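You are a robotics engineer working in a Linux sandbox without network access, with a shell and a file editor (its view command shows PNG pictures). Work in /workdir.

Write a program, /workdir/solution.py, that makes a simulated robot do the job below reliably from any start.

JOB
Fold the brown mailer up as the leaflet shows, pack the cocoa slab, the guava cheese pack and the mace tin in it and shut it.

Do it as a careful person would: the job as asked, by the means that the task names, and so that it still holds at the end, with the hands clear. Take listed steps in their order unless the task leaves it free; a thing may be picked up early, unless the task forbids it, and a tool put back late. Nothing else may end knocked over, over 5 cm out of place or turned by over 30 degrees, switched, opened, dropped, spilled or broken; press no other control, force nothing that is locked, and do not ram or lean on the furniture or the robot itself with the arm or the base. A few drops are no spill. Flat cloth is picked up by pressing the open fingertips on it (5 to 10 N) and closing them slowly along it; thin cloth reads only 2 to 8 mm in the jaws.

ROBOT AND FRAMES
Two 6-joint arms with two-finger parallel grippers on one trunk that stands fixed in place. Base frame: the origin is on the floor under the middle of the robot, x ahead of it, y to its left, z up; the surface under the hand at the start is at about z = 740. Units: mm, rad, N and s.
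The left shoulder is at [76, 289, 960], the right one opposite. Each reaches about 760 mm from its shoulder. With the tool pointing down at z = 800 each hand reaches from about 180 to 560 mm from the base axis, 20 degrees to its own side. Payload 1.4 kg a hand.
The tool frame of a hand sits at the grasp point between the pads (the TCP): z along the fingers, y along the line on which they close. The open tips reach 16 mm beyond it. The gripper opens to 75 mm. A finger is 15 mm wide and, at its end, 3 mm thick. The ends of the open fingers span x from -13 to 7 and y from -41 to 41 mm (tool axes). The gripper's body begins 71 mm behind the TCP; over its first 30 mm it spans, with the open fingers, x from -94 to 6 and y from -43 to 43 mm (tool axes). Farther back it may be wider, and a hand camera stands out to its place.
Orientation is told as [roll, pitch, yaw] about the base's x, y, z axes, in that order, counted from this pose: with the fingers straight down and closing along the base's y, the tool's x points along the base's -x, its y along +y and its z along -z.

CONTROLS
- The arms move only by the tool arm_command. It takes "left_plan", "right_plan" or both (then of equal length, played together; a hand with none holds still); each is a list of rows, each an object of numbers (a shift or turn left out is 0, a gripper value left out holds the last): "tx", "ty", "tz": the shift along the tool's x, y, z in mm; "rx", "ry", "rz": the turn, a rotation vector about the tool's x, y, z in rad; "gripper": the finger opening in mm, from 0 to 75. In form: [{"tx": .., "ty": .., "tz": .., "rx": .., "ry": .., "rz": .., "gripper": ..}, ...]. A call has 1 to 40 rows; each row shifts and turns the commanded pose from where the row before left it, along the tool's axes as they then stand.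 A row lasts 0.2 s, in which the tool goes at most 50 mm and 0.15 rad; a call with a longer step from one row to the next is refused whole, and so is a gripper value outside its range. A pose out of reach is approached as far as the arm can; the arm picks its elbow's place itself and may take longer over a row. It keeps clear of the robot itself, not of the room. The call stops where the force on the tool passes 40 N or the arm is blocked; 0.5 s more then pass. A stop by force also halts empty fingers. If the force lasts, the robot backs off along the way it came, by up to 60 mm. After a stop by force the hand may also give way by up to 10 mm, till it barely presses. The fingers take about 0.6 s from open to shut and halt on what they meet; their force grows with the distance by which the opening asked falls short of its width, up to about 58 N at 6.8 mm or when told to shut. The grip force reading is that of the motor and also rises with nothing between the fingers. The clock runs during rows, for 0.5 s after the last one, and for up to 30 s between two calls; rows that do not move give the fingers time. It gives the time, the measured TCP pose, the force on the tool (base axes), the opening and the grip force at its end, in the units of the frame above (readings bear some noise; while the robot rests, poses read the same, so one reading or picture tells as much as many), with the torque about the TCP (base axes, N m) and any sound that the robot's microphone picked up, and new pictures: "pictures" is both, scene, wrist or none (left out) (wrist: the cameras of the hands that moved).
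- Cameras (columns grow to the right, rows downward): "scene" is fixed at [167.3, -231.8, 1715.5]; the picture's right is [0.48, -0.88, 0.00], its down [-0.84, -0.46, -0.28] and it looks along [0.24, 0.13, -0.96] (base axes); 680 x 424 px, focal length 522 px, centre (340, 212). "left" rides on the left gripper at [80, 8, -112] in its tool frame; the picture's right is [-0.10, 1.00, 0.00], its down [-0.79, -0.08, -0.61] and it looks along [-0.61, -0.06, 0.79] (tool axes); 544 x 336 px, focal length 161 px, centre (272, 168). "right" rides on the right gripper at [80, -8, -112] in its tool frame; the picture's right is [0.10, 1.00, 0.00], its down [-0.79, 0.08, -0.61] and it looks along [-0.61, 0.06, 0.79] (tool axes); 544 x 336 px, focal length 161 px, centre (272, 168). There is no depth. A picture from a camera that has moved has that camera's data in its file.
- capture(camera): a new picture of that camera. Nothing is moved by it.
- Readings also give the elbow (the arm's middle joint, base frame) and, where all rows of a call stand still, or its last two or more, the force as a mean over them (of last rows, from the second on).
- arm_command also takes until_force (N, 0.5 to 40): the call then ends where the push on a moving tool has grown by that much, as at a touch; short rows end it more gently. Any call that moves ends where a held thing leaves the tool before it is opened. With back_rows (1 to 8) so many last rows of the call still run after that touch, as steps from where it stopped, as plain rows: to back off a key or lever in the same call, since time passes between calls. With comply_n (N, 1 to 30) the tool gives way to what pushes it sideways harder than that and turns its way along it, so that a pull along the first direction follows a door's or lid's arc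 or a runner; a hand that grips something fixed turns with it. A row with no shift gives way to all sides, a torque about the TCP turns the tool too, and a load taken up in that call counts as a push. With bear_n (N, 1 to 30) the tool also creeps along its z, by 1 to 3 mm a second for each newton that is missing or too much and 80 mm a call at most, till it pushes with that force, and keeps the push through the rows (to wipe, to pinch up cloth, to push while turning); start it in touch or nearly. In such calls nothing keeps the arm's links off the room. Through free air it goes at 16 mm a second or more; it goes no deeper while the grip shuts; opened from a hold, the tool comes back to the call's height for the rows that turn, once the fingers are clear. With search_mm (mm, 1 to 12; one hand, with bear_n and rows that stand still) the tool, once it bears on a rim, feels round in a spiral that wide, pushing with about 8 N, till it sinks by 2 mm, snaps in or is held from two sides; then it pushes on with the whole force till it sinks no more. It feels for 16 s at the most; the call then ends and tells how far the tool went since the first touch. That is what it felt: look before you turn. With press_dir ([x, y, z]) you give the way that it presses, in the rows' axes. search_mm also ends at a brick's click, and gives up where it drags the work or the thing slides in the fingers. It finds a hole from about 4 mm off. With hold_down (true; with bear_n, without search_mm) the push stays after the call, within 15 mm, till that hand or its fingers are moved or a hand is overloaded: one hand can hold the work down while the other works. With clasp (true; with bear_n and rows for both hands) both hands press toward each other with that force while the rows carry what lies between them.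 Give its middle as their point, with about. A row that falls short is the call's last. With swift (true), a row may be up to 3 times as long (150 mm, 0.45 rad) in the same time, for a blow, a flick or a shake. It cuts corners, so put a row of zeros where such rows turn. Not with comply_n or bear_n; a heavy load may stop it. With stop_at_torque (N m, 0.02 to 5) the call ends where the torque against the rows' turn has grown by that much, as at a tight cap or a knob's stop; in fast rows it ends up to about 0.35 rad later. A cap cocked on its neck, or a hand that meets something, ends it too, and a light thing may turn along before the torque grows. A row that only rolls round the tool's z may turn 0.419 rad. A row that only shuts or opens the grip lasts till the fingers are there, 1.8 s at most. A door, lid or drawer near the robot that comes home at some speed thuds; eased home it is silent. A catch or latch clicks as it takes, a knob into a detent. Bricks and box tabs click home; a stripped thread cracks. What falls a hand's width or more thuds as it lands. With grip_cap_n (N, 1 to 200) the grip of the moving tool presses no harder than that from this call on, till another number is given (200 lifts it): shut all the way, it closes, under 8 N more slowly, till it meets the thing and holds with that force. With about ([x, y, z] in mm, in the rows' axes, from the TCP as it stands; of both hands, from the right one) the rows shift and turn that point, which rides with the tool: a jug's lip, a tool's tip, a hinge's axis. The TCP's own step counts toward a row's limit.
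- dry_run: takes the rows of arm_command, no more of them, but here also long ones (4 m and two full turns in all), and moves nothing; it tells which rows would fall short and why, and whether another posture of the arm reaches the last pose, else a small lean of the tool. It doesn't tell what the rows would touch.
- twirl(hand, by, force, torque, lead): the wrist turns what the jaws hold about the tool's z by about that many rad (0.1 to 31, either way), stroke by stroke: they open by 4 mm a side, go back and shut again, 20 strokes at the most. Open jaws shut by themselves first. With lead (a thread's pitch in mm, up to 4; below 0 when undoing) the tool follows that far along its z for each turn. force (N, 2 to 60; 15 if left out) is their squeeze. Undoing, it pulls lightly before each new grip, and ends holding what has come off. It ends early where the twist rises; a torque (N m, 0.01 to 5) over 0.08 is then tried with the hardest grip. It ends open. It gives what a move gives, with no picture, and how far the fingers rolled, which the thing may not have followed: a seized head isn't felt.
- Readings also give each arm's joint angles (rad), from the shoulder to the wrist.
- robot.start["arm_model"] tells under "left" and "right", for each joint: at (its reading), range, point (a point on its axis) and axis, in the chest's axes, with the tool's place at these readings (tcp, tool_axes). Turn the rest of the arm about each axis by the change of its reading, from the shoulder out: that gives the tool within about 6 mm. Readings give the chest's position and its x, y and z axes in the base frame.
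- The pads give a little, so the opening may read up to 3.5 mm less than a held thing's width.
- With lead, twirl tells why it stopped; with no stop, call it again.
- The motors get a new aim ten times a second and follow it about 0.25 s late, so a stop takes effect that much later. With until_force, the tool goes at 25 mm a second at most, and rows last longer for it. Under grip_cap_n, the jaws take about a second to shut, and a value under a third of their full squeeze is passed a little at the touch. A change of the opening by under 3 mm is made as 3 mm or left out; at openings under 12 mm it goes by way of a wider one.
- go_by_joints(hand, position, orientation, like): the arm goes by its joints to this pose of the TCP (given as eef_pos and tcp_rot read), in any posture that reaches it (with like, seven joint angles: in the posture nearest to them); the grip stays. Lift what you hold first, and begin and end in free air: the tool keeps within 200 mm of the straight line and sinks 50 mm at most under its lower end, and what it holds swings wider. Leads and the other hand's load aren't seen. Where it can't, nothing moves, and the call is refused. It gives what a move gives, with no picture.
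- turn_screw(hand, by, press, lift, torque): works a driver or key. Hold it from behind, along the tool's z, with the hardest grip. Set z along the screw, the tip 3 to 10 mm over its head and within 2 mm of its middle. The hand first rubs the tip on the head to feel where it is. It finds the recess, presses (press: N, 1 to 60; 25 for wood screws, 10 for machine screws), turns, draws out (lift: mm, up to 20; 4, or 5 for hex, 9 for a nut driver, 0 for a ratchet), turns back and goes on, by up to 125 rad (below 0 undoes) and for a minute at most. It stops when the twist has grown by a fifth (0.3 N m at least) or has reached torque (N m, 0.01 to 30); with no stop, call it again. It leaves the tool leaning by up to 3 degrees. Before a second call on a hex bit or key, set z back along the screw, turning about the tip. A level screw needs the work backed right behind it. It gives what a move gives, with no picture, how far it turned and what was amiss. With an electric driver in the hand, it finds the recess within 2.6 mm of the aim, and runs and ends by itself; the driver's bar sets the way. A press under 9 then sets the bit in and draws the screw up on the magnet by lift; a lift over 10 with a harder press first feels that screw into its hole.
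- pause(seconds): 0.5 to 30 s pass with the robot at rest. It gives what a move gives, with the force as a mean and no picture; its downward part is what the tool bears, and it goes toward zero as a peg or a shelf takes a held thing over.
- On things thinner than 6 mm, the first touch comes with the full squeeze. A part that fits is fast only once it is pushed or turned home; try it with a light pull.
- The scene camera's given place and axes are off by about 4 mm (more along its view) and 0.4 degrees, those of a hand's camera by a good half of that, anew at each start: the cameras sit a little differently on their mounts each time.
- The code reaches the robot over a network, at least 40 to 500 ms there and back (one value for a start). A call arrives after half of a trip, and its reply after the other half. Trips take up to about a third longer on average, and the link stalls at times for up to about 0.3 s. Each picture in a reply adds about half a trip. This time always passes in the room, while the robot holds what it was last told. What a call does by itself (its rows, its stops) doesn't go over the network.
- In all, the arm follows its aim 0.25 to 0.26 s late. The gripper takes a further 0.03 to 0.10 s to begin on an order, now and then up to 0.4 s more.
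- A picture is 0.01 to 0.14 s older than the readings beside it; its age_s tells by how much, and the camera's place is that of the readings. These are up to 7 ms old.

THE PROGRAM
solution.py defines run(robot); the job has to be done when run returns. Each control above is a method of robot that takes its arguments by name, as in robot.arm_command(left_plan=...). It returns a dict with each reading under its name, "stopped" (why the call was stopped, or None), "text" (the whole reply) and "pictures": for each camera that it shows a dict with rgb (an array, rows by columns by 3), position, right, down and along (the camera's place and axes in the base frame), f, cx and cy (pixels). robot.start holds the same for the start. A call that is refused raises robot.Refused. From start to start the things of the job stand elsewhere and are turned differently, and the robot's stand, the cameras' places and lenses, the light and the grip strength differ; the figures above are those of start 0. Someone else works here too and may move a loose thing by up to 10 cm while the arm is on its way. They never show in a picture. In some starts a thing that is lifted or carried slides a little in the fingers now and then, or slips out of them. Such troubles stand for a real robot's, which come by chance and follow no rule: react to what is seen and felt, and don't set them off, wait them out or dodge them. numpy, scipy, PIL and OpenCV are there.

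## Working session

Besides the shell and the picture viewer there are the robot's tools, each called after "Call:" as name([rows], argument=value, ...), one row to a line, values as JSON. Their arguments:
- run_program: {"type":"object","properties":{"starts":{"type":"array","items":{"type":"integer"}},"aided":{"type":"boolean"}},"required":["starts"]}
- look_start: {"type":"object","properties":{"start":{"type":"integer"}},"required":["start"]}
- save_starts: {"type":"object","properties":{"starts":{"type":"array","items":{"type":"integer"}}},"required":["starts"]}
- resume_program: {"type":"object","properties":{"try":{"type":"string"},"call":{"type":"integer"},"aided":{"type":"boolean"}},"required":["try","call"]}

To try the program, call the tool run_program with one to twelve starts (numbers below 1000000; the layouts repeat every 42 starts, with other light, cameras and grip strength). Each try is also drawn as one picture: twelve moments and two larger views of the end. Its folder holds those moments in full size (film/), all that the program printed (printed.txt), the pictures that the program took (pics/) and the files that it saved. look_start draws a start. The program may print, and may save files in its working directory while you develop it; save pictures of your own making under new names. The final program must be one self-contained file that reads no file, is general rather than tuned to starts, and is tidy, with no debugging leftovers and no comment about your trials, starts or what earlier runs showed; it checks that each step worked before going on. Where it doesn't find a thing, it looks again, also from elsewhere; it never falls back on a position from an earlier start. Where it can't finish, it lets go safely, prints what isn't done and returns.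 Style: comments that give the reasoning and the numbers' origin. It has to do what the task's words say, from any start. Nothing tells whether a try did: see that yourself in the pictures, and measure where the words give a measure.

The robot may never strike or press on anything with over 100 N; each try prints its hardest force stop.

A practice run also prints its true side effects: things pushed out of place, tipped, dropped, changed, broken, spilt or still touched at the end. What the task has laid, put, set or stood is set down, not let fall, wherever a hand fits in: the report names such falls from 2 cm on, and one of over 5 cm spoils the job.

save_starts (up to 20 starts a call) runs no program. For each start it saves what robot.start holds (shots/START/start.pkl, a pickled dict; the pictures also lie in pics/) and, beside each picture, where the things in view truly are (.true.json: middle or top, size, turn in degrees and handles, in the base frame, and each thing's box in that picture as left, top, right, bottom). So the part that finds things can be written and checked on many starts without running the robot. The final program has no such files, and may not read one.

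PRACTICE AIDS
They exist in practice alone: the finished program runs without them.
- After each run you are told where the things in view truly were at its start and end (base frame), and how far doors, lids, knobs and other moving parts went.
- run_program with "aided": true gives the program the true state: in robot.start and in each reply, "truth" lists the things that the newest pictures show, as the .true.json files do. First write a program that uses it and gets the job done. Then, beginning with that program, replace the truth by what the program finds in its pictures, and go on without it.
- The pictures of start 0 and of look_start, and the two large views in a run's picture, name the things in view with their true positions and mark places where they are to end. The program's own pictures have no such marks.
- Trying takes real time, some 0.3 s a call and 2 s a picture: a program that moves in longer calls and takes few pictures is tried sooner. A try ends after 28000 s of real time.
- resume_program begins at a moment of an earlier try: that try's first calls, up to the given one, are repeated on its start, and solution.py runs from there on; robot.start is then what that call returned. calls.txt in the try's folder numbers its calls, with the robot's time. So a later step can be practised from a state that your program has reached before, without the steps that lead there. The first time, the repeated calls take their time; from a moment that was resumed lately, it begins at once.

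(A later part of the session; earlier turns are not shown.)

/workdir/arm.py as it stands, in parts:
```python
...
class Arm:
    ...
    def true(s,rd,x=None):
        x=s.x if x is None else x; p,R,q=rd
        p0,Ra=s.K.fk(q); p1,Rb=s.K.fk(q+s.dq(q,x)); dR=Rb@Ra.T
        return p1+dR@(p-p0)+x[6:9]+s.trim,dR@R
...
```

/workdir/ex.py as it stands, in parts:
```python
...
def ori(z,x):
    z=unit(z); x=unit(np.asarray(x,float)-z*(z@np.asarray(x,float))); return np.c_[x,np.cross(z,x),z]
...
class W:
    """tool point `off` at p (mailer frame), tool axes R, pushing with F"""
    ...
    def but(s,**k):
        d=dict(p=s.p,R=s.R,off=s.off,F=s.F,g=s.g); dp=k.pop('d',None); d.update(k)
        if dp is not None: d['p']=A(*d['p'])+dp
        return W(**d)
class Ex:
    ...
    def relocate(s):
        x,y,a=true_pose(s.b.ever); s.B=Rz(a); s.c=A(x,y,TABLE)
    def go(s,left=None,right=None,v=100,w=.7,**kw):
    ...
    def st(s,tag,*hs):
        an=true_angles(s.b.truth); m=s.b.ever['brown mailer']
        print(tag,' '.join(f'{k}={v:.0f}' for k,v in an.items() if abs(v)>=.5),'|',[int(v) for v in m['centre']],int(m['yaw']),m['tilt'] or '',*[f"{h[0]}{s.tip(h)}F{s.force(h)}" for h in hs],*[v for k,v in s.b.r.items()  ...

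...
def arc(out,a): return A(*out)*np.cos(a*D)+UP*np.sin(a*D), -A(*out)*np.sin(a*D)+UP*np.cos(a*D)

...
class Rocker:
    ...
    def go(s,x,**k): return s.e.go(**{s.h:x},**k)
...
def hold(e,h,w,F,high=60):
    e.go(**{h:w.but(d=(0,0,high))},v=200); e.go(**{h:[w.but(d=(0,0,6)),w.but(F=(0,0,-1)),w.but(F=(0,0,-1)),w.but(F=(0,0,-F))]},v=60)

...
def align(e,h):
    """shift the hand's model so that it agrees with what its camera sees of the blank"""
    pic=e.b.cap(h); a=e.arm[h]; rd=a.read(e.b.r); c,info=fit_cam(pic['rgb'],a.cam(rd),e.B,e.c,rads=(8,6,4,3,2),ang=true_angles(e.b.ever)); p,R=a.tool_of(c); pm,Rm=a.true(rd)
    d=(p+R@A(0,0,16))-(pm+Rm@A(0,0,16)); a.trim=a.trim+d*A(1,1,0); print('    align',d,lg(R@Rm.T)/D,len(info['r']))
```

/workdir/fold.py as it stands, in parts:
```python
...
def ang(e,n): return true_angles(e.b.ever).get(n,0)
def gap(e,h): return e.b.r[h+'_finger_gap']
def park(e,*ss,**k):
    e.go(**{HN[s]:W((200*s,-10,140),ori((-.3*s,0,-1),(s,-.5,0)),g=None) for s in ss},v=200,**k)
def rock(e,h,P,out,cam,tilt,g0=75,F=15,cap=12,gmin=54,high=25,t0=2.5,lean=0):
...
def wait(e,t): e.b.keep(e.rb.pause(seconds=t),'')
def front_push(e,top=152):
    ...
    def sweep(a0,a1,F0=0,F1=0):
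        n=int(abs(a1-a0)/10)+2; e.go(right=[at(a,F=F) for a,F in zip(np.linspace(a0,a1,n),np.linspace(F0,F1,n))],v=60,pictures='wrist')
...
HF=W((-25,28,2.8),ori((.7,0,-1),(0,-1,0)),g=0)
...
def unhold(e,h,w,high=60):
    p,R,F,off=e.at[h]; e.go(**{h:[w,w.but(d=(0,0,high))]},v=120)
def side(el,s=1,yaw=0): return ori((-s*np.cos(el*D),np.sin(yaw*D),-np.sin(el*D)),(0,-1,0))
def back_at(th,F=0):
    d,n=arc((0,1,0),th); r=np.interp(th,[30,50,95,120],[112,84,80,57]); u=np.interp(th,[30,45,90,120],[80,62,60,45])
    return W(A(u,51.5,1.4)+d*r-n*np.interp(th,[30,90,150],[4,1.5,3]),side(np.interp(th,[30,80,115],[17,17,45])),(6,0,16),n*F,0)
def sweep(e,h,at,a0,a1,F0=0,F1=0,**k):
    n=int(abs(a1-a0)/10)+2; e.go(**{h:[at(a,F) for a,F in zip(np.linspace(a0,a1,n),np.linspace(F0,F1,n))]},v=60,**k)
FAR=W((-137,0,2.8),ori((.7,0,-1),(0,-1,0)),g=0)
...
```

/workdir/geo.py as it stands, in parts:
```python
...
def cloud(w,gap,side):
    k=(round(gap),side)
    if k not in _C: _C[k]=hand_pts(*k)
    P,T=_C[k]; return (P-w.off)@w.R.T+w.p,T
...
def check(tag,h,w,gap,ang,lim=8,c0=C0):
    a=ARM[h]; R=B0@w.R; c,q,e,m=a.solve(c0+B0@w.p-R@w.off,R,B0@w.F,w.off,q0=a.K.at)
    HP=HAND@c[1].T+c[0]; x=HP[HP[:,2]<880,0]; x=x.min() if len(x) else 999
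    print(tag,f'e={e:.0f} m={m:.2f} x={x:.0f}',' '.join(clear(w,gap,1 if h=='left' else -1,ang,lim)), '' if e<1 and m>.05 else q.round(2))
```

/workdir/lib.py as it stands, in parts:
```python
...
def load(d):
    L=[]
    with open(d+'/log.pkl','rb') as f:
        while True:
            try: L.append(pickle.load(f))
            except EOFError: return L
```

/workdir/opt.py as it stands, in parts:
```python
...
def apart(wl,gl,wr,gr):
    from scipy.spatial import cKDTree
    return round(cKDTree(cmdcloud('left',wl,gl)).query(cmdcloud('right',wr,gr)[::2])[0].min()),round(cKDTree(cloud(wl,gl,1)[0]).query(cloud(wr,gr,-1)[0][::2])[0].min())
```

```bash
cd /workdir && cat vis.py geo.py opt.py && cat tmp/c14.py tmp/angs.py && ls runs | tail -8 && ls start0 start0/pics
```

```text
import numpy as np, cv2
from lib import *
TH=2.8; TABLE=740.
def mir(p): return [(-u,v) for u,v in p][::-1]
def sym(p): return p+mir(p)
EAR=[(79.8,55),(127.7,55.5),(127.7,99.5),(100,114),(79.8,114.5)]
# name: parent, hinge point, axis, polygon (counter-clockwise)
PAN={'base':(None,(0,0),(1,0),sym([(83.3,-51.5),(83.3,51.5)])),
 'front':('base',(0,-51.5),(-1,0),sym([(0.01,-106.5),(7.5,-109.5),(11,-117.5),(79.8,-117.5),(79.8,-51.5)])),
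 'back':('base',(0,51.5),(1,0),sym([(79.8,51.5),(79.8,116.5)])),
 'lid':('back',(0,116.5),(1,0),sym([(72,116.5),(72,216)])),
 'flap':('lid',(0,216),(1,0),sym([(68.5,216),(68.5,256),(63.5,268),(53,274.7)]))}
for s,n in((1,'R'),(-1,'L')):
    f=(lambda p:p) if s>0 else mir
    PAN['fear'+n]=('front',(79.8*s,0),(0,-s),f([(u,-v) for u,v in EAR][::-1]))
    PAN['bear'+n]=('back',(79.8*s,0),(0,-s),f(EAR))
    PAN['outer'+n]=('base',(83.3*s,0),(0,-s),f([(83.3,-53),(148.3,-53),(148.3,53),(83.3,53)]))
    PAN['top'+n]=('outer'+n,(148.3*s,0),(0,-s),f([(148.3,-49),(155,-49),(155,49),(148.3,49)]))
    PAN['inner'+n]=('top'+n,(155*s,0),(0,-s),f([(155,-49),(219,-45),(219,45),(155,49)]))
    PAN['wing'+n]=('lid',(72*s,0),(0,-s),f([(72,118),(90,124),(105,134),(118,147),(128,160),(128,190.3),(72,207.5)]))
NAMES=list(PAN)
TRUTH={'front':'front wall','back':'back wall','lid':'lid','flap':'tuck flap'}
for n,w in(('R','right'),('L','left')):
    TRUTH.update({'fear'+n:w+' front ear','bear'+n:w+' back ear','outer'+n:w+' outer wall','top'+n:w+' wall top','inner'+n:w+' inner wall','wing'+n:w+' lid wing'})
def frames(ang):
    """flat (u,v,w) -> mailer frame (z=0 table); w=0 is the card's middle"""
    T={}
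    for n,(par,h,ax,_) in PAN.items():
        if par is None: T[n]=(np.eye(3),A(0,0,TH/2)); continue
        Q=rv(A(*ax,0)*ang.get(n,0)*D); h=A(*h,0); R,t=T[par]
        T[n]=(R@Q,t+R@(h-Q@h))
    return T
def inside(p):
    return any(cv2.pointPolygonTest(np.array(v[3],'f4'),(float(p[0]),float(p[1])),False)>=0 for v in PAN.values())
def outline(step=5):
    P=[];N=[];I=[]
    for k,(n,v) in enumerate(PAN.items()):
        poly=np.array(v[3],float)
        for a,b in zip(poly,np.roll(poly,-1,0)):
            L=np.linalg.norm(b-a)
            if L<9: continue
            d=(b-a)/L; nn=A(d[1],-d[0]); m=int(L//step)
            for t in np.linspace(3,L-3,m):
                p=a+d*t
                if not any(inside(p+nn*e) for e in(1,4,7)): P.append(p);N.append(nn);I.append(k)
    return np.c_[P,np.zeros(len(P))],np.c_[N,np.zeros(len(P))],np.array(I)
OP,ON,OI=outline()
class Cam:
    def __init__(s,p,R,f,cx,cy): s.p,s.R,s.f,s.c=p,R,f,A(cx-.5,cy-.5)
    @staticmethod
    def of(pic):
        U,_,V=np.linalg.svd(np.array([pic['right'],pic['down'],pic['along']]).T)
        return Cam(np.array(pic['position']),U@V,pic['f'],pic['cx'],pic['cy'])
    def moved(s,p,R): return Cam(p,R,s.f,*(s.c+.5))
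    def px(s,P):
        W=(P-s.p)@s.R; return W[...,:2]/np.maximum(W[...,2:],1e-3)*s.f+s.c
    def ray(s,x):
        x=np.asarray(x,float); return np.concatenate([(x-s.c)/s.f,np.ones(x.shape[:-1]+(1,))],-1)@s.R.T
    def onz(s,x,z):
        d=s.ray(x); return s.p+d*((z-s.p[2])/d[...,2:])
def feat(rgb):
    L=np.log(rgb.astype('f4')+10)
    return cv2.GaussianBlur(.5*(L[...,1]+L[...,2]),(0,0),.6)+2*cv2.GaussianBlur(L[...,1]-L[...,0],(0,0),.8)
def samp(F,x): return cv2.remap(F,x[...,0].astype('f4'),x[...,1].astype('f4'),cv2.INTER_LINEAR,borderMode=cv2.BORDER_CONSTANT,borderValue=float('nan'))
def darkmask(rgb):
    g=rgb.max(-1); d=(g<.42*np.percentile(g,70)).astype('u1')
    d=cv2.morphologyEx(d,cv2.MORPH_OPEN,np.ones((4,4)))
    return cv2.dilate(d,np.ones((5,5)))>0
def find_edges(F,cam,Rb,tb,rad,ang={}):
    T=frames(ang); Rs=np.array([Rb@T[n][0] for n in NAMES])[OI]; ts=np.array([Rb@T[n][1]+tb for n in NAMES])[OI]
    P=np.einsum('nij,nj->ni',Rs,OP)+ts; N=np.einsum('nij,nj->ni',Rs,ON); Z=Rs[:,:,2]
    sees=((cam.p-P)*N).sum(1)>0
    P=P+(np.where(sees,-TH/2,TH/2)*np.sign(((cam.p-P)*Z).sum(1)))[:,None]*Z
    x=cam.px(P); Tn=np.cross(Z,N); t=cam.px(P+Tn)-x; t/=np.linalg.norm(t,axis=1)[:,None]+1e-9
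    n=np.c_[t[:,1],-t[:,0]]; n*=np.sign(((cam.px(P+N)-x)*n).sum(1))[:,None]
    w=3; o=np.arange(-rad-w,rad+w+.1,.5)
    V=np.mean([samp(F,x[:,None]+o[None,:,None]*n[:,None]+k*t[:,None]) for k in(-1,0,1)],0)
    k=np.r_[-np.ones(2*w),0,np.ones(2*w)]*np.exp(-np.abs(np.arange(-2*w,2*w+1))/4); k/=k[k>0].sum()
    G=np.lib.stride_tricks.sliding_window_view(V,len(k),1)@k; oo=o[2*w:-2*w]
    G=np.nan_to_num(G,nan=-1); j=np.argmax(np.minimum(G,1.)*np.exp(-.25*(oo/rad)**2)+.01*G,1); i=np.arange(len(j))
    ok=(j>0)&(j<len(oo)-1); j=np.clip(j,1,len(oo)-2); a,b,c=G[i,j-1],G[i,j],G[i,j+1]
    ok&=(b>.1)&(a>0)&(c>0)&((P-cam.p)@cam.R[:,2]>30)
    d=oo[j]+.5*np.clip(.5*(a-c)/np.minimum(a-2*b+c,-1e-6),-1,1)
    return (P-tb)@Rb,x+d[:,None]*n,n,ok
def fit_cam(rgb,cam,Rb,tb,rads=(20,14,10,6,4,3,2),ang={}):
    F=feat(rgb); F[darkmask(rgb)]=np.nan; z=np.zeros(6); c0=cam
    mk=lambda z: c0.moved(c0.p+z[:3],rv(z[3:]*.01)@c0.R); pri=1/A(15,15,15,8,8,8)
    for rad in rads:
        P,x,n,ok=find_edges(F,mk(z),Rb,tb,rad,ang); P,x,n=P[ok],x[ok],n[ok]; Pw=P@Rb.T+tb
        res=lambda z:((mk(z).px(Pw)-x)*n).sum(1)
        for it in range(6):
            r=res(z); J=np.stack([(res(z+e*.01)-r)/.01 for e in np.eye(6)],1); s=max(.6,rad*.5*.75**it)
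            w=1/(1+(r/s)**2)**2/s**2
            H=J.T@(J*w[:,None])+np.diag(pri**2); z=z-np.linalg.solve(H,J.T@(w*r)+pri**2*z)
    r=res(z); g=abs(r)<1.5
    return mk(z),dict(P=P[g],x=x[g],n=n[g],r=r[g],H=H,z=z)
def draw(rgb,cam,Rb,tb,ang={},sc=2,col=(0,255,255)):
    im=cv2.resize(rgb,None,fx=sc,fy=sc,interpolation=cv2.INTER_CUBIC); T=frames(ang)
    for n,v in PAN.items():
        p=np.array(v[3],float); p=np.concatenate([np.linspace(a,b,6) for a,b in zip(p,np.roll(p,-1,0))])
        P=(np.c_[p,np.full(len(p),TH/2)]@T[n][0].T+T[n][1])@Rb.T+tb
        ok=(P-cam.p)@cam.R[:,2]>15; x=((cam.px(P)+.5)*sc-.5)*8
        for k in range(len(p)-1):
            if ok[k] and ok[k+1]: cv2.line(im,tuple(x[k].astype(int)),tuple(x[k+1].astype(int)),col,1,cv2.LINE_AA,3)
    return im
def true_pose(truth):
    """planar pose of the mailer from the rounded truth entries"""
    T={t['name'].replace('brown mailer ',''):t for t in truth} if isinstance(truth,list) else truth
    m=T['brown mailer']; return m['centre'][0],m['centre'][1],m['yaw']*D
def true_angles(T): return {k:T[v]['now'] for k,v in TRUTH.items() if v in T}

def apex(rgb,x,r=11):
    x0,y0=np.round(x).astype(int)-r; g=rgb[y0:y0+2*r+1,x0:x0+2*r+1].astype('f4').mean(-1)
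    g=cv2.resize(g,None,fx=4,fy=4,interpolation=cv2.INTER_CUBIC); bg=np.median(g[:20]); fg=np.percentile(g[-20:],10)
    if fg>.55*bg: return None
    n,lab=cv2.connectedComponents((g<(bg+fg)/2).astype('u1')); k=np.bincount(lab[-1],minlength=2)[1:].argmax()+1
    ys,xs=np.nonzero(lab==k)
    if len(ys)<50 or ys.min()<4: return None
    top=ys<ys.min()+8
    if np.ptp(xs[top])>32: return None
    return (A(xs[top].mean(),ys.min())+.5)/4-.5+[x0,y0]
from ex import *
S_=A(0,15,35,50,58,63,72); XE=A(-6,-22,-42,-60,-78,-95,-95)
def hand_pts(gap,side):
    P=[];T=[]
    for s in np.r_[0:20:2.5,20:72.1:4]:
        xe=np.interp(s,S_,XE); th=np.interp(s,[0,35,70],[2.5,8,23])
        for x in np.linspace(xe,6,int((6-xe)/4)+2):
            for k in(-1,1):
                for y in(0,th/2,th): P.append((x,k*(gap/2+y),16-s)); T.append('tip' if s<12 else 'finger')
    for x in np.linspace(-94,6,21):
        for y in np.linspace(-43,43,18):
            for z in np.linspace(-101,-56,10):
                if x in(-94,6) or abs(y)==43 or z in(-101,-56): P.append((x,y,z)); T.append('body')
    for z in np.arange(-195,-100,5):
        for a in np.arange(0,360,12)*D: P.append((-44+33*np.cos(a),33*np.sin(a),z)); T.append('wrist')
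    for x in np.arange(0,100,4):
        for a in np.arange(0,360,45)*D: r=7 if x<70 else 15; P.append((x,8*side+r*np.cos(a),-118+r*np.sin(a))); T.append('cam')
    return np.array(P),np.array(T)
_C={}
def cloud(w,gap,side):
    k=(round(gap),side)
    if k not in _C: _C[k]=hand_pts(*k)
    P,T=_C[k]; return (P-w.off)@w.R.T+w.p,T
def poly_d(p,poly):
    a=np.array(poly,float); b=np.roll(a,-1,0); e=b-a; d=p[:,None]-a; t=np.clip((d*e).sum(-1)/(e*e).sum(-1),0,1)
    dist=np.linalg.norm(d-t[...,None]*e,axis=-1).min(1)
    with np.errstate(all='ignore'): c=((a[:,1]>p[:,None,1])!=(b[:,1]>p[:,None,1]))&(d[...,0]<e[:,0]*d[...,1]/e[:,1])
    return np.where(c.sum(1)%2==1,0,dist)
def clear(w,gap,side,ang,lim=8):
    P,T=cloud(w,gap,side); out=[]
    for n,(R,t) in frames(ang).items():
        Q=(P-t)@R; m=np.abs(Q[:,2])<lim+3
        if not m.any(): continue
        d=np.hypot(poly_d(Q[m,:2],PAN[n][3]),np.maximum(np.abs(Q[m,2])-1.4,0))
        for part in('tip','finger','body','wrist','cam'):
            k=T[m]==part
            if k.any() and d[k].min()<lim: out.append(f'{n}/{part}:{d[k].min():.0f}')
    k=T!='tip'
    if P[k,2].min()<lim: out.append(f'table/{T[k][P[k,2].argmin()]}:{P[k,2].min():.0f}')
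    return out
ST=pickle.load(open('/workdir/shots/34/start.pkl','rb')); ARM={h:Arm(h,ST) for h in('left','right')}
B0=Rz(-90*D); C0=A(365,0,740)
def check(tag,h,w,gap,ang,lim=8,c0=C0):
    a=ARM[h]; R=B0@w.R; c,q,e,m=a.solve(c0+B0@w.p-R@w.off,R,B0@w.F,w.off,q0=a.K.at)
    HP=HAND@c[1].T+c[0]; x=HP[HP[:,2]<880,0]; x=x.min() if len(x) else 999
    print(tag,f'e={e:.0f} m={m:.2f} x={x:.0f}',' '.join(clear(w,gap,1 if h=='left' else -1,ang,lim)), '' if e<1 and m>.05 else q.round(2))
from geo import *
from scipy.optimize import minimize
GR={}
for n,v in PAN.items():
    p=np.array(v[3],float); lo=p.min(0)-40; sh=(p.max(0)+40-lo).astype(int)+1
    g=np.stack(np.meshgrid(np.arange(sh[0]),np.arange(sh[1]),indexing='ij'),-1).reshape(-1,2)+lo
    GR[n]=(lo,poly_d(g,p).reshape(sh))
def dists(P,ang,skip=(),sides={},M=None):
    d=P[:,2].copy(); who=np.full(len(P),-1)
    for k,(n,(R,t)) in enumerate(frames(ang).items()):
        if n in skip: continue
        Q=(P-t)@R; lo,G=GR[n]; ij=np.clip(np.rint(Q[:,:2]-lo).astype(int),0,np.array(G.shape)-1)
        e=np.hypot(G[ij[:,0],ij[:,1]],np.maximum(np.abs(Q[:,2])-1.4,0))
        if n in sides: e=np.where((G[ij[:,0],ij[:,1]]<2)&M,np.clip(Q[:,2]*sides[n]-1.4,-40,None),e)
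        who[e<d]=k; d=np.minimum(d,e)
    return d,who
def score(h,w,gap,ang,c0=C0,skip=(),near=40,other=None,verbose=False,sides={}):
    side=1 if h=='left' else -1; P,T=cloud(w,gap,side); d,who=dists(P,ang,skip,sides,np.linalg.norm(P-w.p,axis=1)<100)
    s=np.linalg.norm(P-w.p,axis=1); m=s>10; c=d[m]/np.minimum(1,s[m]/near); i=c.argmin()
    a=ARM[h]; R=B0@w.R; cm,q,e,mg=a.solve(c0+B0@w.p-R@w.off,R,B0@w.F,w.off,q0=a.K.at)
    HP=HAND@cm[1].T+cm[0]; ko=np.maximum(HP[:,0]-177,HP[:,2]-870).min()
    sc=dict(clear=c[i],joint=mg*100-e*3,keep=ko)
    if other is not None:
        from scipy.spatial import cKDTree
        sc['other']=cKDTree(other).query(P[::3])[0].min()/3
    if verbose: return {k:round(float(v)) for k,v in sc.items()},(NAMES+['table'])[who[m][i]],str(T[m][i])
    return min(sc.values())
def search(f,x0,sig,n=300,seed=0,rounds=5):
    rg=np.random.default_rng(seed); x=np.array(x0,float); sig=np.array(sig,float); best=(f(x),x)
    for r in range(rounds):
        X=x+rg.normal(size=(n,len(x)))*sig; S=np.array([f(y) for y in X]); o=np.argsort(-S)
        if S[o[0]]>best[0]: best=(S[o[0]],X[o[0]])
        x=best[1]; sig=sig*.55; n=max(60,n//2)
    return best

def cmdcloud(h,w,gap,c0=C0):
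    a=ARM[h]; R=B0@w.R; cm,q,e,mg=a.solve(c0+B0@w.p-R@w.off,R,B0@w.F,w.off,q0=a.K.at)
    P=cloud(W(cm[0],cm[1],(0,0,0)),gap,1 if h=='left' else -1)[0]
    J=a.K.fk(a.K.ik(*cm,q)[0],True)[2]; fa=np.linspace(J[2],J[3],12)
    return np.r_[P,np.concatenate([fa+35*d for d in np.r_[np.eye(3),-np.eye(3)]])]
def apart(wl,gl,wr,gr):
    from scipy.spatial import cKDTree
    return round(cKDTree(cmdcloud('left',wl,gl)).query(cmdcloud('right',wr,gr)[::2])[0].min()),round(cKDTree(cloud(wl,gl,1)[0]).query(cloud(wr,gr,-1)[0][::2])[0].min())
import sys; sys.path.insert(0,'/workdir')
from opt import *
from fold import *
base={'front':91,'back':68,'innerR':24,'innerL':24,'fearR':91,'fearL':-26,'bearL':-14,'wingR':18,'bearR':94}
check('a','right',lid_pinch(68,10).but(d=(90,-10,30)),60,base);check('a','right',lid_pinch(68,10),60,base); check('b','right',lid_pinch(90,-35),30,{**base,'back':90,'wingR':-35})
import sys; sys.path.insert(0,'/workdir')
from vis import *
import glob
d=glob.glob(f'/workdir/runs/{sys.argv[1]}*')[0]; keys=sys.argv[2:]
for i,r in enumerate(load(d)):
    T={t['name'].replace('brown mailer ',''):t for t in r.get('truth',[])}; a=true_angles(T)
    if r.get('pictures'): print(i,r.get('time_s'),[a.get(k,'-') for k in keys],[T[TRUTH[k]]['centre'][2] if TRUTH[k] in T else '-' for k in keys])
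044_start34
045_start34
046_start34
047_start34
048_start34
049_start34
050_start34
051_start34
start0:
pics

start0/pics:
000_left.json
000_left.png
000_right.json
000_right.png
000_scene.json
000_scene.png
```

View /workdir/start0/pics/000_scene.png

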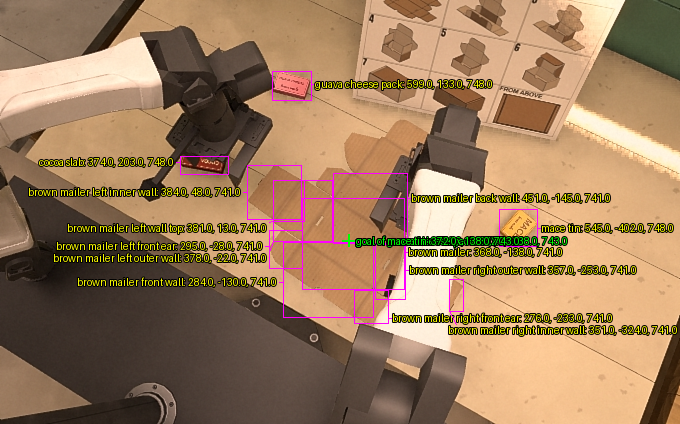

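```bash
cd /workdir
for r in 036 039 040; do ls runs/${r}_start34 | tr '\n' ' '; echo; cat runs/${r}_start34/printed.txt | cut -c1-200 | head -30; done; python3 - <<'E'
import json,glob
for s in (0,5,13,34):
    d=json.load(open(glob.glob(f'/workdir/shots/{s}/pics/*scene.true.json')[0]))
    d=d if isinstance(d,list) else d.get('things',d)
    print(s,[t['name'] for t in d if 'mailer' not in t['name']])
E
```

```text
calls.txt film film.png log.pkl log.txt pics printed.txt solution.py 
    align [0.5 0.7 3.8] [0.  0.1 0.2] 171
rock [68.2, 59.7, 59.5, 58.6] topR=1 innerR=51 | [365, 11, 742] -87 
  rest topR=-0 innerR=24 | [365, 13, 742] -88 
    align [2.7 1.8 4.4] [-0.   0.3 -0.4] 145
rock [65.4, 59.5, 59.5, 58.6] topR=-0 innerR=24 topL=1 innerL=51 | [365, 13, 742] -88 
  rest topR=-0 innerR=24 innerL=25 | [365, 10, 742] -87 
    align [-0.  -0.7  1.3] [-0.7 -0.1 -0.3] 99
rock [60.5, 60.5, 60.3, 60.3] front=35 topR=-0 innerR=24 innerL=25 | [365, 10, 741] -87 
  rest front=13 topR=-0 innerL=25 | [365, 10, 741] -87 
    align [ 0.7 -0.5  1.5] [-0.5 -0.  -0.2] 93
rock [61.4, 61.0, 60.5, 59.2] front=49 topR=-0 innerR=24 innerL=25 | [365, 10, 741] -87 
  rest front=24 topR=-0 innerR=24 innerL=25 | [365, 10, 741] -87 
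    align [ 0.  -0.2  1.9] [-0.5  0.1 -0. ] 87
rock [59.5, 55.0, 54.6, 54.1] front=63 topR=-0 innerR=24 innerL=25 | [365, 10, 741] -87 
  rest front=33 topR=-0 innerR=24 innerL=25 | [365, 10, 741] -87 
    align [-0.   0.5  1.9] [-0.5  0.3 -0.1] 86
rock [59.4, 37.0, 14.7] front=98 topR=-0 innerL=25 | [364, 10, 741] -87 
  rest front=51 topR=-0 innerR=24 innerL=25 | [365, 10, 741] -87 
135 front=25 topR=-0 innerL=25 | [416, 27, 742] -68  r[ 47.8 -41.   29.3]F[-3.3  6.5 -5.9] l[-144.5    4.    -2.8]F[  0.4   0.4 -21.8]
148 front=27 topR=-0 innerL=25 | [424, 31, 742] -64  r[36.6 -7.2 23.2]F[-0.7  1.8 -2.8] l[-144.6    4.6   -2.6]F[  0.6   0.4 -21.9]
held front=29 topR=-0 innerL=25 | [424, 31, 742] -64 
front done front=38 innerL=25 | [424, 31, 742] -64 
Traceback (most recent call last):
  File "solution.py", line 4, in run
    e=Ex(robot,34); inner(e); front(e); front_push(e); back_rock(e); e.b.cap('scene')
                                                       ~~~~~~~~~^^^
calls.txt film film.png log.pkl log.txt pics printed.txt solution.py 
    align [0.7 2.  0.3] [ 0.5 -0.2  0.6] 86
rock [55.5, 49.8, 49.8, 49.1] wingR=41 innerL=25 | [366, 8, 742] -88 
  rest innerR=24 wingR=15 innerL=25 | [366, 10, 742] -87 
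45 front=36 innerL=25 | [366, 10, 741] -87  r[ 25.7 -98.6  34. ]F[0.5 4.  2.7]
100 front=101 innerL=25 | [366, 10, 741] -87  r[ 24.6 -38.3  55.7]F[-0.5  4.4 -1.7]
135 front=135 fearR=-1 fearL=-1 innerL=25 | [366, 10, 741] -87  r[ 25.4 -10.2  40.6]F[-0.5  4.2 -4.6] l[-32.6  24.5  -5. ]F[  0.    1.2 -27. ]
top front=145 fearR=-22 fearL=-22 innerL=25 | [367, 10, 741] -87  r[26.1 -4.4 31.7]F[ -2.1   9.1 -16.5] l[-32.6  24.6  -5.1]F[  0.    1.2 -27. ]
held front=152 fearR=-49 fearL=-49 innerL=25 | [367, 10, 741] -87 
front done front=91 fearR=-26 fearL=-26 innerL=25 | [367, 10, 741] -87 
    align [-7.3 -5.2 -0.5] [ 0.1  0.5 -0.6] 127
under front=91 fearR=-26 wingR=18 fearL=-26 | [367, 10, 741] -87  r[109.9 174.9   5.6]F[ 0.3 -0.6  0.4]
pinched front=91 back=2 lid=1 fearR=-26 wingR=42 fearL=-26 | [367, 10, 741] -87  r[ 99.9 166.7  29.8]F[0.1 0.4 0.7]
60 front=91 back=33 lid=-10 fearR=-26 wingR=54 fearL=-26 outerL=2 | [366, 9, 746] -87 5 r[ 95.8 128.2 101.4]F[ 2.2 -6.4  5.1]
110 front=91 back=60 lid=-16 fearR=-26 wingR=54 fearL=-26 outerL=1 | [358, 5, 741] -93  r[107.3  73.3 113.1]F[ -0.2 -11.4   2. ]
top front=91 back=53 fearR=-26 wingR=52 fearL=-26 outerL=1 | [358, 5, 741] -93  r[107.2  64.8 105.4]F[ -1.  -12.1  -7.9] l[-27.1 -37.5  -2.5]F[ -0.4   1.4 -26. ]
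held front=91 back=53 lid=1 fearR=-26 wingR=52 fearL=-26 outerL=1 | [358, 5, 741] -93 
back done front=91 back=22 fearR=-26 outerR=0 wingR=28 fearL=-26 outerL=1 innerL=25 | [358, 5, 741] -93 
calls.txt film film.png log.pkl log.txt pics printed.txt solution.py 
    align [-7.5 -1.1 -1.7] [ 0.4  0.2 -0.5] 118
under front=91 fearR=-26 wingR=29 fearL=-26 | [367, 10, 741] -87  r[ 99.1 165.    5.1]F[-1.5  0.5 -0.5]
50 front=91 back=40 lid=6 fearR=-26 wingR=28 fearL=-26 | [367, 10, 741] -87  r[ 70.6 113.9  58.4]F[-2.8 -2.4  2. ]
95 front=91 back=84 lid=4 topR=-0 wingR=22 fearL=-26 | [367, 10, 741] -87  r[70.1 52.9 79.9]F[-6.2 -2.8 -1.6] l[-29.9 -25.6  -2.9]F[  0.1   0.7 -25.7]
rest front=91 back=48 lid=1 fearR=-26 wingR=23 fearL=-26 | [367, 11, 742] -86 
100 back=97 lid=2 wingR=20 fearL=-26 topL=0 innerL=25 | [366, 11, 741] -86  r[55.2 35.3 74.9]F[-0.2 -2.1 -0.8]
135 back=137 lid=2 bearR=-2 wingR=20 fearL=-26 bearL=-3 topL=0 innerL=25 | [366, 11, 741] -86  r[43.8 -4.6 45.3]F[-0.2 -0.8 -4.8]
top front=91 back=143 lid=2 bearR=-11 wingR=20 fearL=-26 bearL=-11 topL=0 innerL=25 | [366, 11, 741] -86  r[ 43.9 -12.2  37.6]F[ -0.5  -4.2 -14. ] l[-141.1   -2.2   -5. ]F[ -2.3   1.5 -28.9]
held front=83 back=149 lid=-2 bearR=-30 wingR=18 fearL=-26 bearL=-30 topL=0 innerL=25 | [366, 11, 741] -87 
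back done bearR=-14 topR=-0 innerR=24 wingR=18 fearL=-26 bearL=-14 topL=0 innerL=25 | [366, 11, 741] -87 
0 ['cocoa slab', 'guava cheese pack', 'mace tin']
5 ['cocoa slab', 'guava cheese pack', 'mace tin']
13 ['cocoa slab', 'guava cheese pack', 'mace tin']
34 ['cocoa slab', 'guava cheese pack', 'mace tin']
```

```bash
cd /workdir && cat > f2.py <<'E'
from fold import *
def turned(w,Q,o): o=A(*o); return W(o+Q@(w.p-o),Q@w.R,w.off,w.F,w.g)
PT=50
PINCH=W((-45,-51.5,42),ori((np.sin(PT*D),0,-np.cos(PT*D)),(-1,0,-1)),g=0)
FH=(0,-51.5,1.4)
def pinch_front(e,th=90):
    w=turned(PINCH,Rx((90-th)*D),FH); back=-w.R[:,2]
    e.go(left=[w.but(d=back*50+A(0,0,25),g=50)],v=150,grip_cap_n=200); align(e,'left')
    e.go(left=[w.but(g=50)],v=80); e.go(left=[w]*6,grip_cap_n=20); e.go(left=[PINCH]*2,pictures='wrist'); e.st('pinched','left'); print(gap(e,'left'))
def unpinch(e):
    w=PINCH.but(g=40); e.go(left=[PINCH,w,w,w,w.but(d=-w.R[:,2]*60+A(0,0,20))],v=120)
def back2(th,F=0):
    d,n=arc((0,1,0),th); r=np.interp(th,[10,90,120],[135,125,57]); u=np.interp(th,[10,45,90,120],[105,80,60,45])
    return W(A(u,51.5,1.4)+d*r-n*np.interp(th,[10,50,90,150],[14,10,1.5,3]),side(np.interp(th,[10,30,80,115],[22,17,17,45]),yaw=np.interp(th,[10,60],[25,0])),(6,0,16),n*F,0)
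def front2(e):
    park(e,-1)
    for i in range(4):
        rock(e,'right',(35,-48.5,2.8),(0,-1,0),(1,0,0),-32,F=15)
        if ang(e,'front')>8: break
    e.go(left=[HF.but(d=(0,0,60))]*4,grip_cap_n=200,v=200); hold(e,'left',HF,28); front_push(e); unhold(e,'left',HF,70)
def back_fold2(e,top=150):
    pinch_front(e); w=back2(10)
    e.go(right=[w.but(p=(190,90,110)),w.but(d=(70,-25,20))],v=150,grip_cap_n=200); align(e,'right')
    e.go(left=[turned(PINCH,Rx(a*D),FH) for a in(8,16,25)],v=60,pictures='both'); e.st('tilted','left')
    e.go(right=[w.but(d=(50,-20,0)),w],v=80,pictures='wrist'); e.st('under','right')
    e.go(left=[turned(PINCH,Rx(a*D),FH) for a in(16,8,0)],v=60); unpinch(e); e.b.cap('left'); e.st('let down'); e.relocate()
    e.go(left=[FAR.but(d=(0,0,80))]*3,grip_cap_n=200,v=200); hold(e,'left',FAR,32,80)
    for a,b,F0,F1 in((10,50,.5,1.3),(50,95,1.3,1.5),(95,135,1.5,5),(135,top,5,13)):
        sweep(e,'right',back2,a,b,F0,F1,pictures='wrist'); e.st(f'back {b}','right')
    wait(e,20); sweep(e,'right',back_at,top,85,4,0); e.go(right=[back_at(80),back_at(80).but(d=(100,0,20))],pictures='both'); e.st('back done'); e.relocate()
E
cat > tmp/c15.py <<'E'
import sys; sys.path.insert(0,'/workdir')
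from opt import *
from f2 import *
b={'front':91,'fearL':-26,'fearR':-26}
check('pinch','left',PINCH,3,b); check('pinch open','left',PINCH,50,b)
check('tilt','left',turned(PINCH,Rx(25*D),FH),3,{'front':65})
for th in (10,30,50,70,90,105,120,135,150):
    w=back2(th,2); check(th,'right',w,0,{**b,'back':th}); print('   vmax',cloud(w,0,-1)[0][:,1].max().round(),apart(FAR.but(F=(0,0,-32)),0,w,0))
check('pre','right',back2(10).but(d=(70,-25,20)),0,b);check('pre','right',back2(10).but(p=(190,90,110)),0,b)
E
python3 tmp/c15.py
```

```text
pinch e=0 m=0.62 x=271 front/tip:0 front/finger:0 fearL/finger:0 
pinch open e=0 m=0.62 x=271  
tilt e=0 m=0.25 x=204 front/tip:0 front/finger:0 fearL/finger:0 
10 e=0 m=0.52 x=420 wingR/tip:5 wingR/finger:0 table/body:-4 
   vmax 255.0 (306, 275)
30 e=0 m=0.36 x=416 wingR/tip:4 wingR/finger:0 
   vmax 254.0 (291, 248)
50 e=0 m=0.28 x=403 wingR/tip:4 wingR/finger:0 
   vmax 238.0 (278, 226)
70 e=0 m=0.26 x=459 lid/tip:3 lid/finger:8 wingR/tip:2 wingR/finger:0 
   vmax 202.0 (268, 214)
90 e=0 m=0.42 x=410 lid/tip:0 lid/finger:0 wingR/tip:1 wingR/finger:0 wingR/body:5 
   vmax 154.0 (260, 207)
105 e=0 m=0.65 x=385 lid/tip:0 lid/finger:1 wingR/finger:2 wingR/body:5 
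   vmax 131.0 (243, 195)
120 e=0 m=0.80 x=291 back/tip:0 back/finger:4 lid/tip:5 lid/finger:5 
   vmax 126.0 (227, 186)
135 e=0 m=0.81 x=280 back/tip:0 back/finger:5 lid/tip:7 lid/finger:7 
   vmax 114.0 (227, 184)
150 e=0 m=0.82 x=272 back/tip:0 back/finger:7 lid/tip:8 
   vmax 105.0 (227, 181)
pre e=0 m=0.43 x=393  
pre e=0 m=0.40 x=322  
```

```bash
cd /workdir && sed -i 's/pinch_front(e); w=back2(10)/pinch_front(e); w=back2(15)/; s/((10,50,.5,1.3)/((15,50,.5,1.3)/; s/\[22,17,17,45\]/[26,19,17,45]/' f2.py && cat > solution.py <<'E'
import sys; sys.path.insert(0,'/workdir')
from f2 import *
def run(robot):
    e=Ex(robot,34); front2(e); back_fold2(e)
E
```

```text
(no output)
```

Call:
resume_program(try="020_start34", call=6, aided=true)

```text
start 34: the program ran to its end; ended at 157 s after 53 calls; force stops 0; side effects: spice mailer left side is still touched; picture: runs/052_start34/film.png
truly, at the start (base frame, mm): brown mailer middle [341.0, 49.0, 741.0], turned -81.0 degrees; cocoa slab middle [543.0, 255.0, 748.0], turned -61.0 degrees; brown mailer inside top [345.0, 50.0, 743.0], turned -81.0 degrees; guava cheese pack middle [552.0, 411.0, 748.0], turned -31.0 degrees; mace tin middle [595.0, -233.0, 748.0], turned -163.0 degrees; brown mailer right wall top middle [365.0, -101.0, 741.0], turned to -0.0 degrees (shut 90.0, open 0.0); brown mailer right outer wall middle [359.0, -65.0, 741.0], turned to -0.0 degrees (shut 90.0, open 0.0); brown mailer right front ear middle [276.0, -65.0, 741.0], turned to -0.0 degrees (shut 90.0, open 0.0); brown mailer right inner wall middle [370.0, -135.0, 741.0], turned to -0.0 degrees (shut 90.0, open 0.0); brown mailer right back ear middle [439.0, -39.0, 741.0], turned to 0.0 degrees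 (shut 90.0, open 0.0); brown mailer front wall middle [259.0, 36.0, 741.0], turned to 0.0 degrees (shut 90.0, open 0.0); brown mailer left inner wall middle [313.0, 234.0, 741.0], turned to -0.0 degrees (shut 90.0, open 0.0); brown mailer left wall top middle [318.0, 199.0, 741.0], turned to -0.0 degrees (shut 90.0, open 0.0); brown mailer left outer wall middle [324.0, 164.0, 741.0], turned to -0.0 degrees (shut 90.0, open 0.0); brown mailer back wall middle [425.0, 62.0, 741.0], turned to -0.0 degrees (shut 90.0, open 0.0); brown mailer left front ear middle [244.0, 138.0, 741.0], turned to -0.0 degrees (shut 90.0, open 0.0)
truly, at the end (base frame, mm): brown mailer middle [368.0, 7.0, 741.0], turned -88.0 degrees; cocoa slab middle [543.0, 255.0, 748.0], turned -61.0 degrees; brown mailer inside top [372.0, 8.0, 743.0], turned -88.0 degrees; guava cheese pack middle [552.0, 411.0, 748.0], turned -31.0 degrees; mace tin middle [595.0, -233.0, 748.0], turned -163.0 degrees; brown mailer left wall top middle [362.0, 159.0, 741.0], turned to 0.4 degrees (shut 90.0, open 0.0); brown mailer left outer wall middle [363.0, 123.0, 741.0], turned to -0.0 degrees (shut 90.0, open 0.0); brown mailer left inner wall middle [360.0, 194.0, 742.0], turned to -0.0 degrees (shut 90.0, open 0.0); brown mailer left front ear middle [303.0, 106.0, 772.0], turned to -22.9 degrees (shut 90.0, open 0.0); brown mailer left back ear middle [446.0, 113.0, 742.0], turned to 0.0 degrees (shut 90.0, open 0.0); brown mailer right back ear middle [454.0, -92.0, 742.0], turned to 0.4 degrees (shut 90.0, open 0.0); brown mailer right inner wall middle [375.0, -179.0, 742.0], turned to -0.0 degrees (shut 90.0, open 0.0); brown mailer right wall top middle [374.0, -144.0, 742.0], turned to 0.1 degrees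 (shut 90.0, open 0.0); brown mailer right outer wall middle [372.0, -109.0, 742.0], turned to 0.3 degrees (shut 90.0, open 0.0); brown mailer front wall middle [316.0, 5.0, 774.0], turned to 88.9 degrees (shut 90.0, open 0.0); brown mailer right lid wing middle [538.0, -82.0, 742.0], turned to 0.3 degrees (shut 90.0, open 0.0)
truly, parts that move: brown mailer right wall top turns from 90 (shut) to 0 (open) degrees: -0 at the start, -0 to 0.1 on the way, 0.1 at the end; brown mailer right outer wall turns from 90 (shut) to 0 (open) degrees: -0 at the start, -0 to 0.4 on the way, 0.3 at the end; brown mailer right front ear turns from 90 (shut) to 0 (open) degrees: -0 at the start, -53.3 to -0 on the way, -23.3 at the end; brown mailer right inner wall turns from 90 (shut) to 0 (open) degrees: -0 at the start, -0 to -0 on the way, -0 at the end; brown mailer right back ear turns from 90 (shut) to 0 (open) degrees: 0 at the start, 0 to 0.4 on the way, 0.4 at the end; brown mailer front wall turns from 90 (shut) to 0 (open) degrees: 0 at the start, 0 to 153.4 on the way, 88.9 at the end; brown mailer left inner wall turns from 90 (shut) to 0 (open) degrees: -0 at the start, -0 to -0 on the way, -0 at the end; brown mailer left wall top turns from 90 (shut) to 0 (open) degrees: -0 at the start, -0 to 0.4 on the way, 0.4 at the end
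    align [ 1.  -0.3  1.8] [-0.6 -0.1 -0.1] 102
rock [65.8, 52.8]  | [363, 11, 742] -87 
  rest  | [366, 11, 742] -87 
    align [-0.4  0.2  1.5] [-0.7 -0.1 -0.3] 103
rock [64.2, 61.3, 61.1, 61.1] front=34 | [364, 11, 741] -87 
  rest front=14 | [366, 11, 742] -87 
45 front=35 | [366, 11, 741] -87  r[ 26.1 -99.2  32.9]F[0.7 3.8 3.5]
100 front=101 | [366, 11, 741] -87  r[ 25.2 -38.7  55.1]F[-0.4  4.3 -1.3]
135 front=135 fearR=-1 fearL=-1 | [366, 11, 741] -87  r[ 25.4 -11.   40. ]F[-0.3  4.2 -4.3] l[-31.9  25.4  -5.3]F[ -0.3   1.2 -26.4]
top front=146 fearR=-22 fearL=-22 | [366, 11, 741] -87  r[25.8 -5.4 30.6]F[ -1.7   8.8 -15.7] l[-31.9  25.5  -5.4]F[ -0.4   1.2 -26.3]
held front=153 fearR=-53 fearL=-53 | [366, 11, 741] -87 
front done front=92 fearR=-29 fearL=-29 | [366, 11, 741] -87 
    align [0.4 3.8 4.1] [ 0.2  0.3 -0.9] 165
pinched front=90 fearR=-29 fearL=-29 | [367, 10, 742] -87  l[-44.8 -51.8  42.7]F[ 0.4  0.1 -0.6]
2.9
    align [-1.7  0.2  2. ] [ 0.5 -0.3 -0.2] 113
tilted front=65 fearR=-28 fearL=-23 | [369, 7, 745] -87 1 l[-41.6 -68.6  42.3]F[ 0.6  1.1 -1.5]
under front=65 fearR=-28 fearL=-23 | [369, 7, 745] -87 1 r[100.9 184.2  26.3]F[-0.3  0.6 -0.1]
let down front=89 fearL=-23 | [368, 7, 742] -88 
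back 50 front=89 fearL=-23 | [368, 7, 742] -88  r[ 77.2 138.4  94.2]F[-0.2 -0.3  0.3]
back 95 front=89 fearR=-23 fearL=-23 | [368, 7, 742] -88  r[ 56.6  34.9 111.3]F[ 0.6 -0.4  0.1]
back 135 front=89 fearR=-23 fearL=-23 | [368, 7, 742] -88  r[ 53.  -13.5  29.8]F[-0.6 -0.2 -0.9]
back 150 front=89 fearR=-23 fearL=-23 | [368, 7, 741] -88  r[ 65.1 -43.8   3.3]F[-0.8 -1.3 -4.5]
back done front=89 fearL=-23 | [368, 7, 741] -88
```

```bash
cd /workdir
cut -c1-110 runs/052_start34/calls.txt | sed -n 26,42p; cat runs/052_start34/log.txt | cut -c1-150 | sed -n 18,30p
```

```text
26 41.2 s arm_command
27 45.1 s arm_command
28 46.7 s arm_command
29 48.5 s arm_command
30 50.4 s arm_command
31 52.5 s arm_command
32 54.2 s arm_command
33 55.9 s arm_command
34 81.5 s pause
35 84.5 s arm_command
36 85.8 s arm_command
37 89.0 s arm_command
38 92.1 s arm_command
39 92.2 s capture
40 93.8 s arm_command
41 98.5 s arm_command
42 99.5 s arm_command
#21 t=45.1  l: p=[387.9, 47.9, 753.4] e=[-47.9, 62.8, -76.2] F=[-1.4, -1.1, 26.5] g=0.0  
#22 t=46.7  r: p=[265.3, 0.9, 818.8] e=[-0.1, 0.3, 1.6] F=[0.9, 1.5, 0.9] g=75.0  
#23 t=48.5  r: p=[279.0, 2.1, 781.3] e=[1.0, -0.4, -0.9] F=[-1.8, -1.2, -0.5] g=75.0  
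#24 t=50.4  r: p=[292.7, 0.5, 809.9] e=[25.7, 9.4, 21.4] F=[-3.8, 0.1, -2.9] g=75.0  
#25 t=52.5  r: p=[353.5, 1.5, 834.7] e=[20.4, 3.2, 11.6] F=[-4.1, -1.1, 1.1] g=75.0  
#26 t=54.2  r: p=[382.1, 1.8, 819.6] e=[12.8, -5.2, -0.8] F=[-4.9, -0.8, 4.8] g=75.0  
#27 t=55.9  r: p=[388.4, 1.2, 809.8] e=[9.5, -22.6, -25.4] F=[-7.3, -1.0, 16.2] g=75.0  
#29 t=84.5  r: p=[330.6, 1.8, 829.0] e=[0.6, 0.6, 2.6] F=[-0.4, -3.1, -0.4] g=75.0  
#30 t=85.8  r: p=[319.9, 0.9, 877.8] e=[1.3, 1.0, 3.3] F=[1.2, 0.3, -1.0] g=75.0  
#31 t=89.0  l: p=[388.7, 41.0, 828.7] e=[1.9, 0.3, 2.9] F=[0.5, 0.3, -1.9] g=0.0  
#32 t=92.1  l: p=[307.0, 99.7, 855.5] e=[-0.5, 0.1, 1.6] F=[-0.4, -0.6, -2.9] g=50.2  
#34 t=93.8  l: p=[306.7, 57.6, 801.9] e=[0.7, -1.3, -1.0] F=[-0.3, 1.7, 1.4] g=50.2  
#35 t=98.5  l: p=[307.2, 56.2, 801.6] e=[0.2, 0.1, -0.7] F=[0.3, -0.4, 0.5] g=2.9  
```

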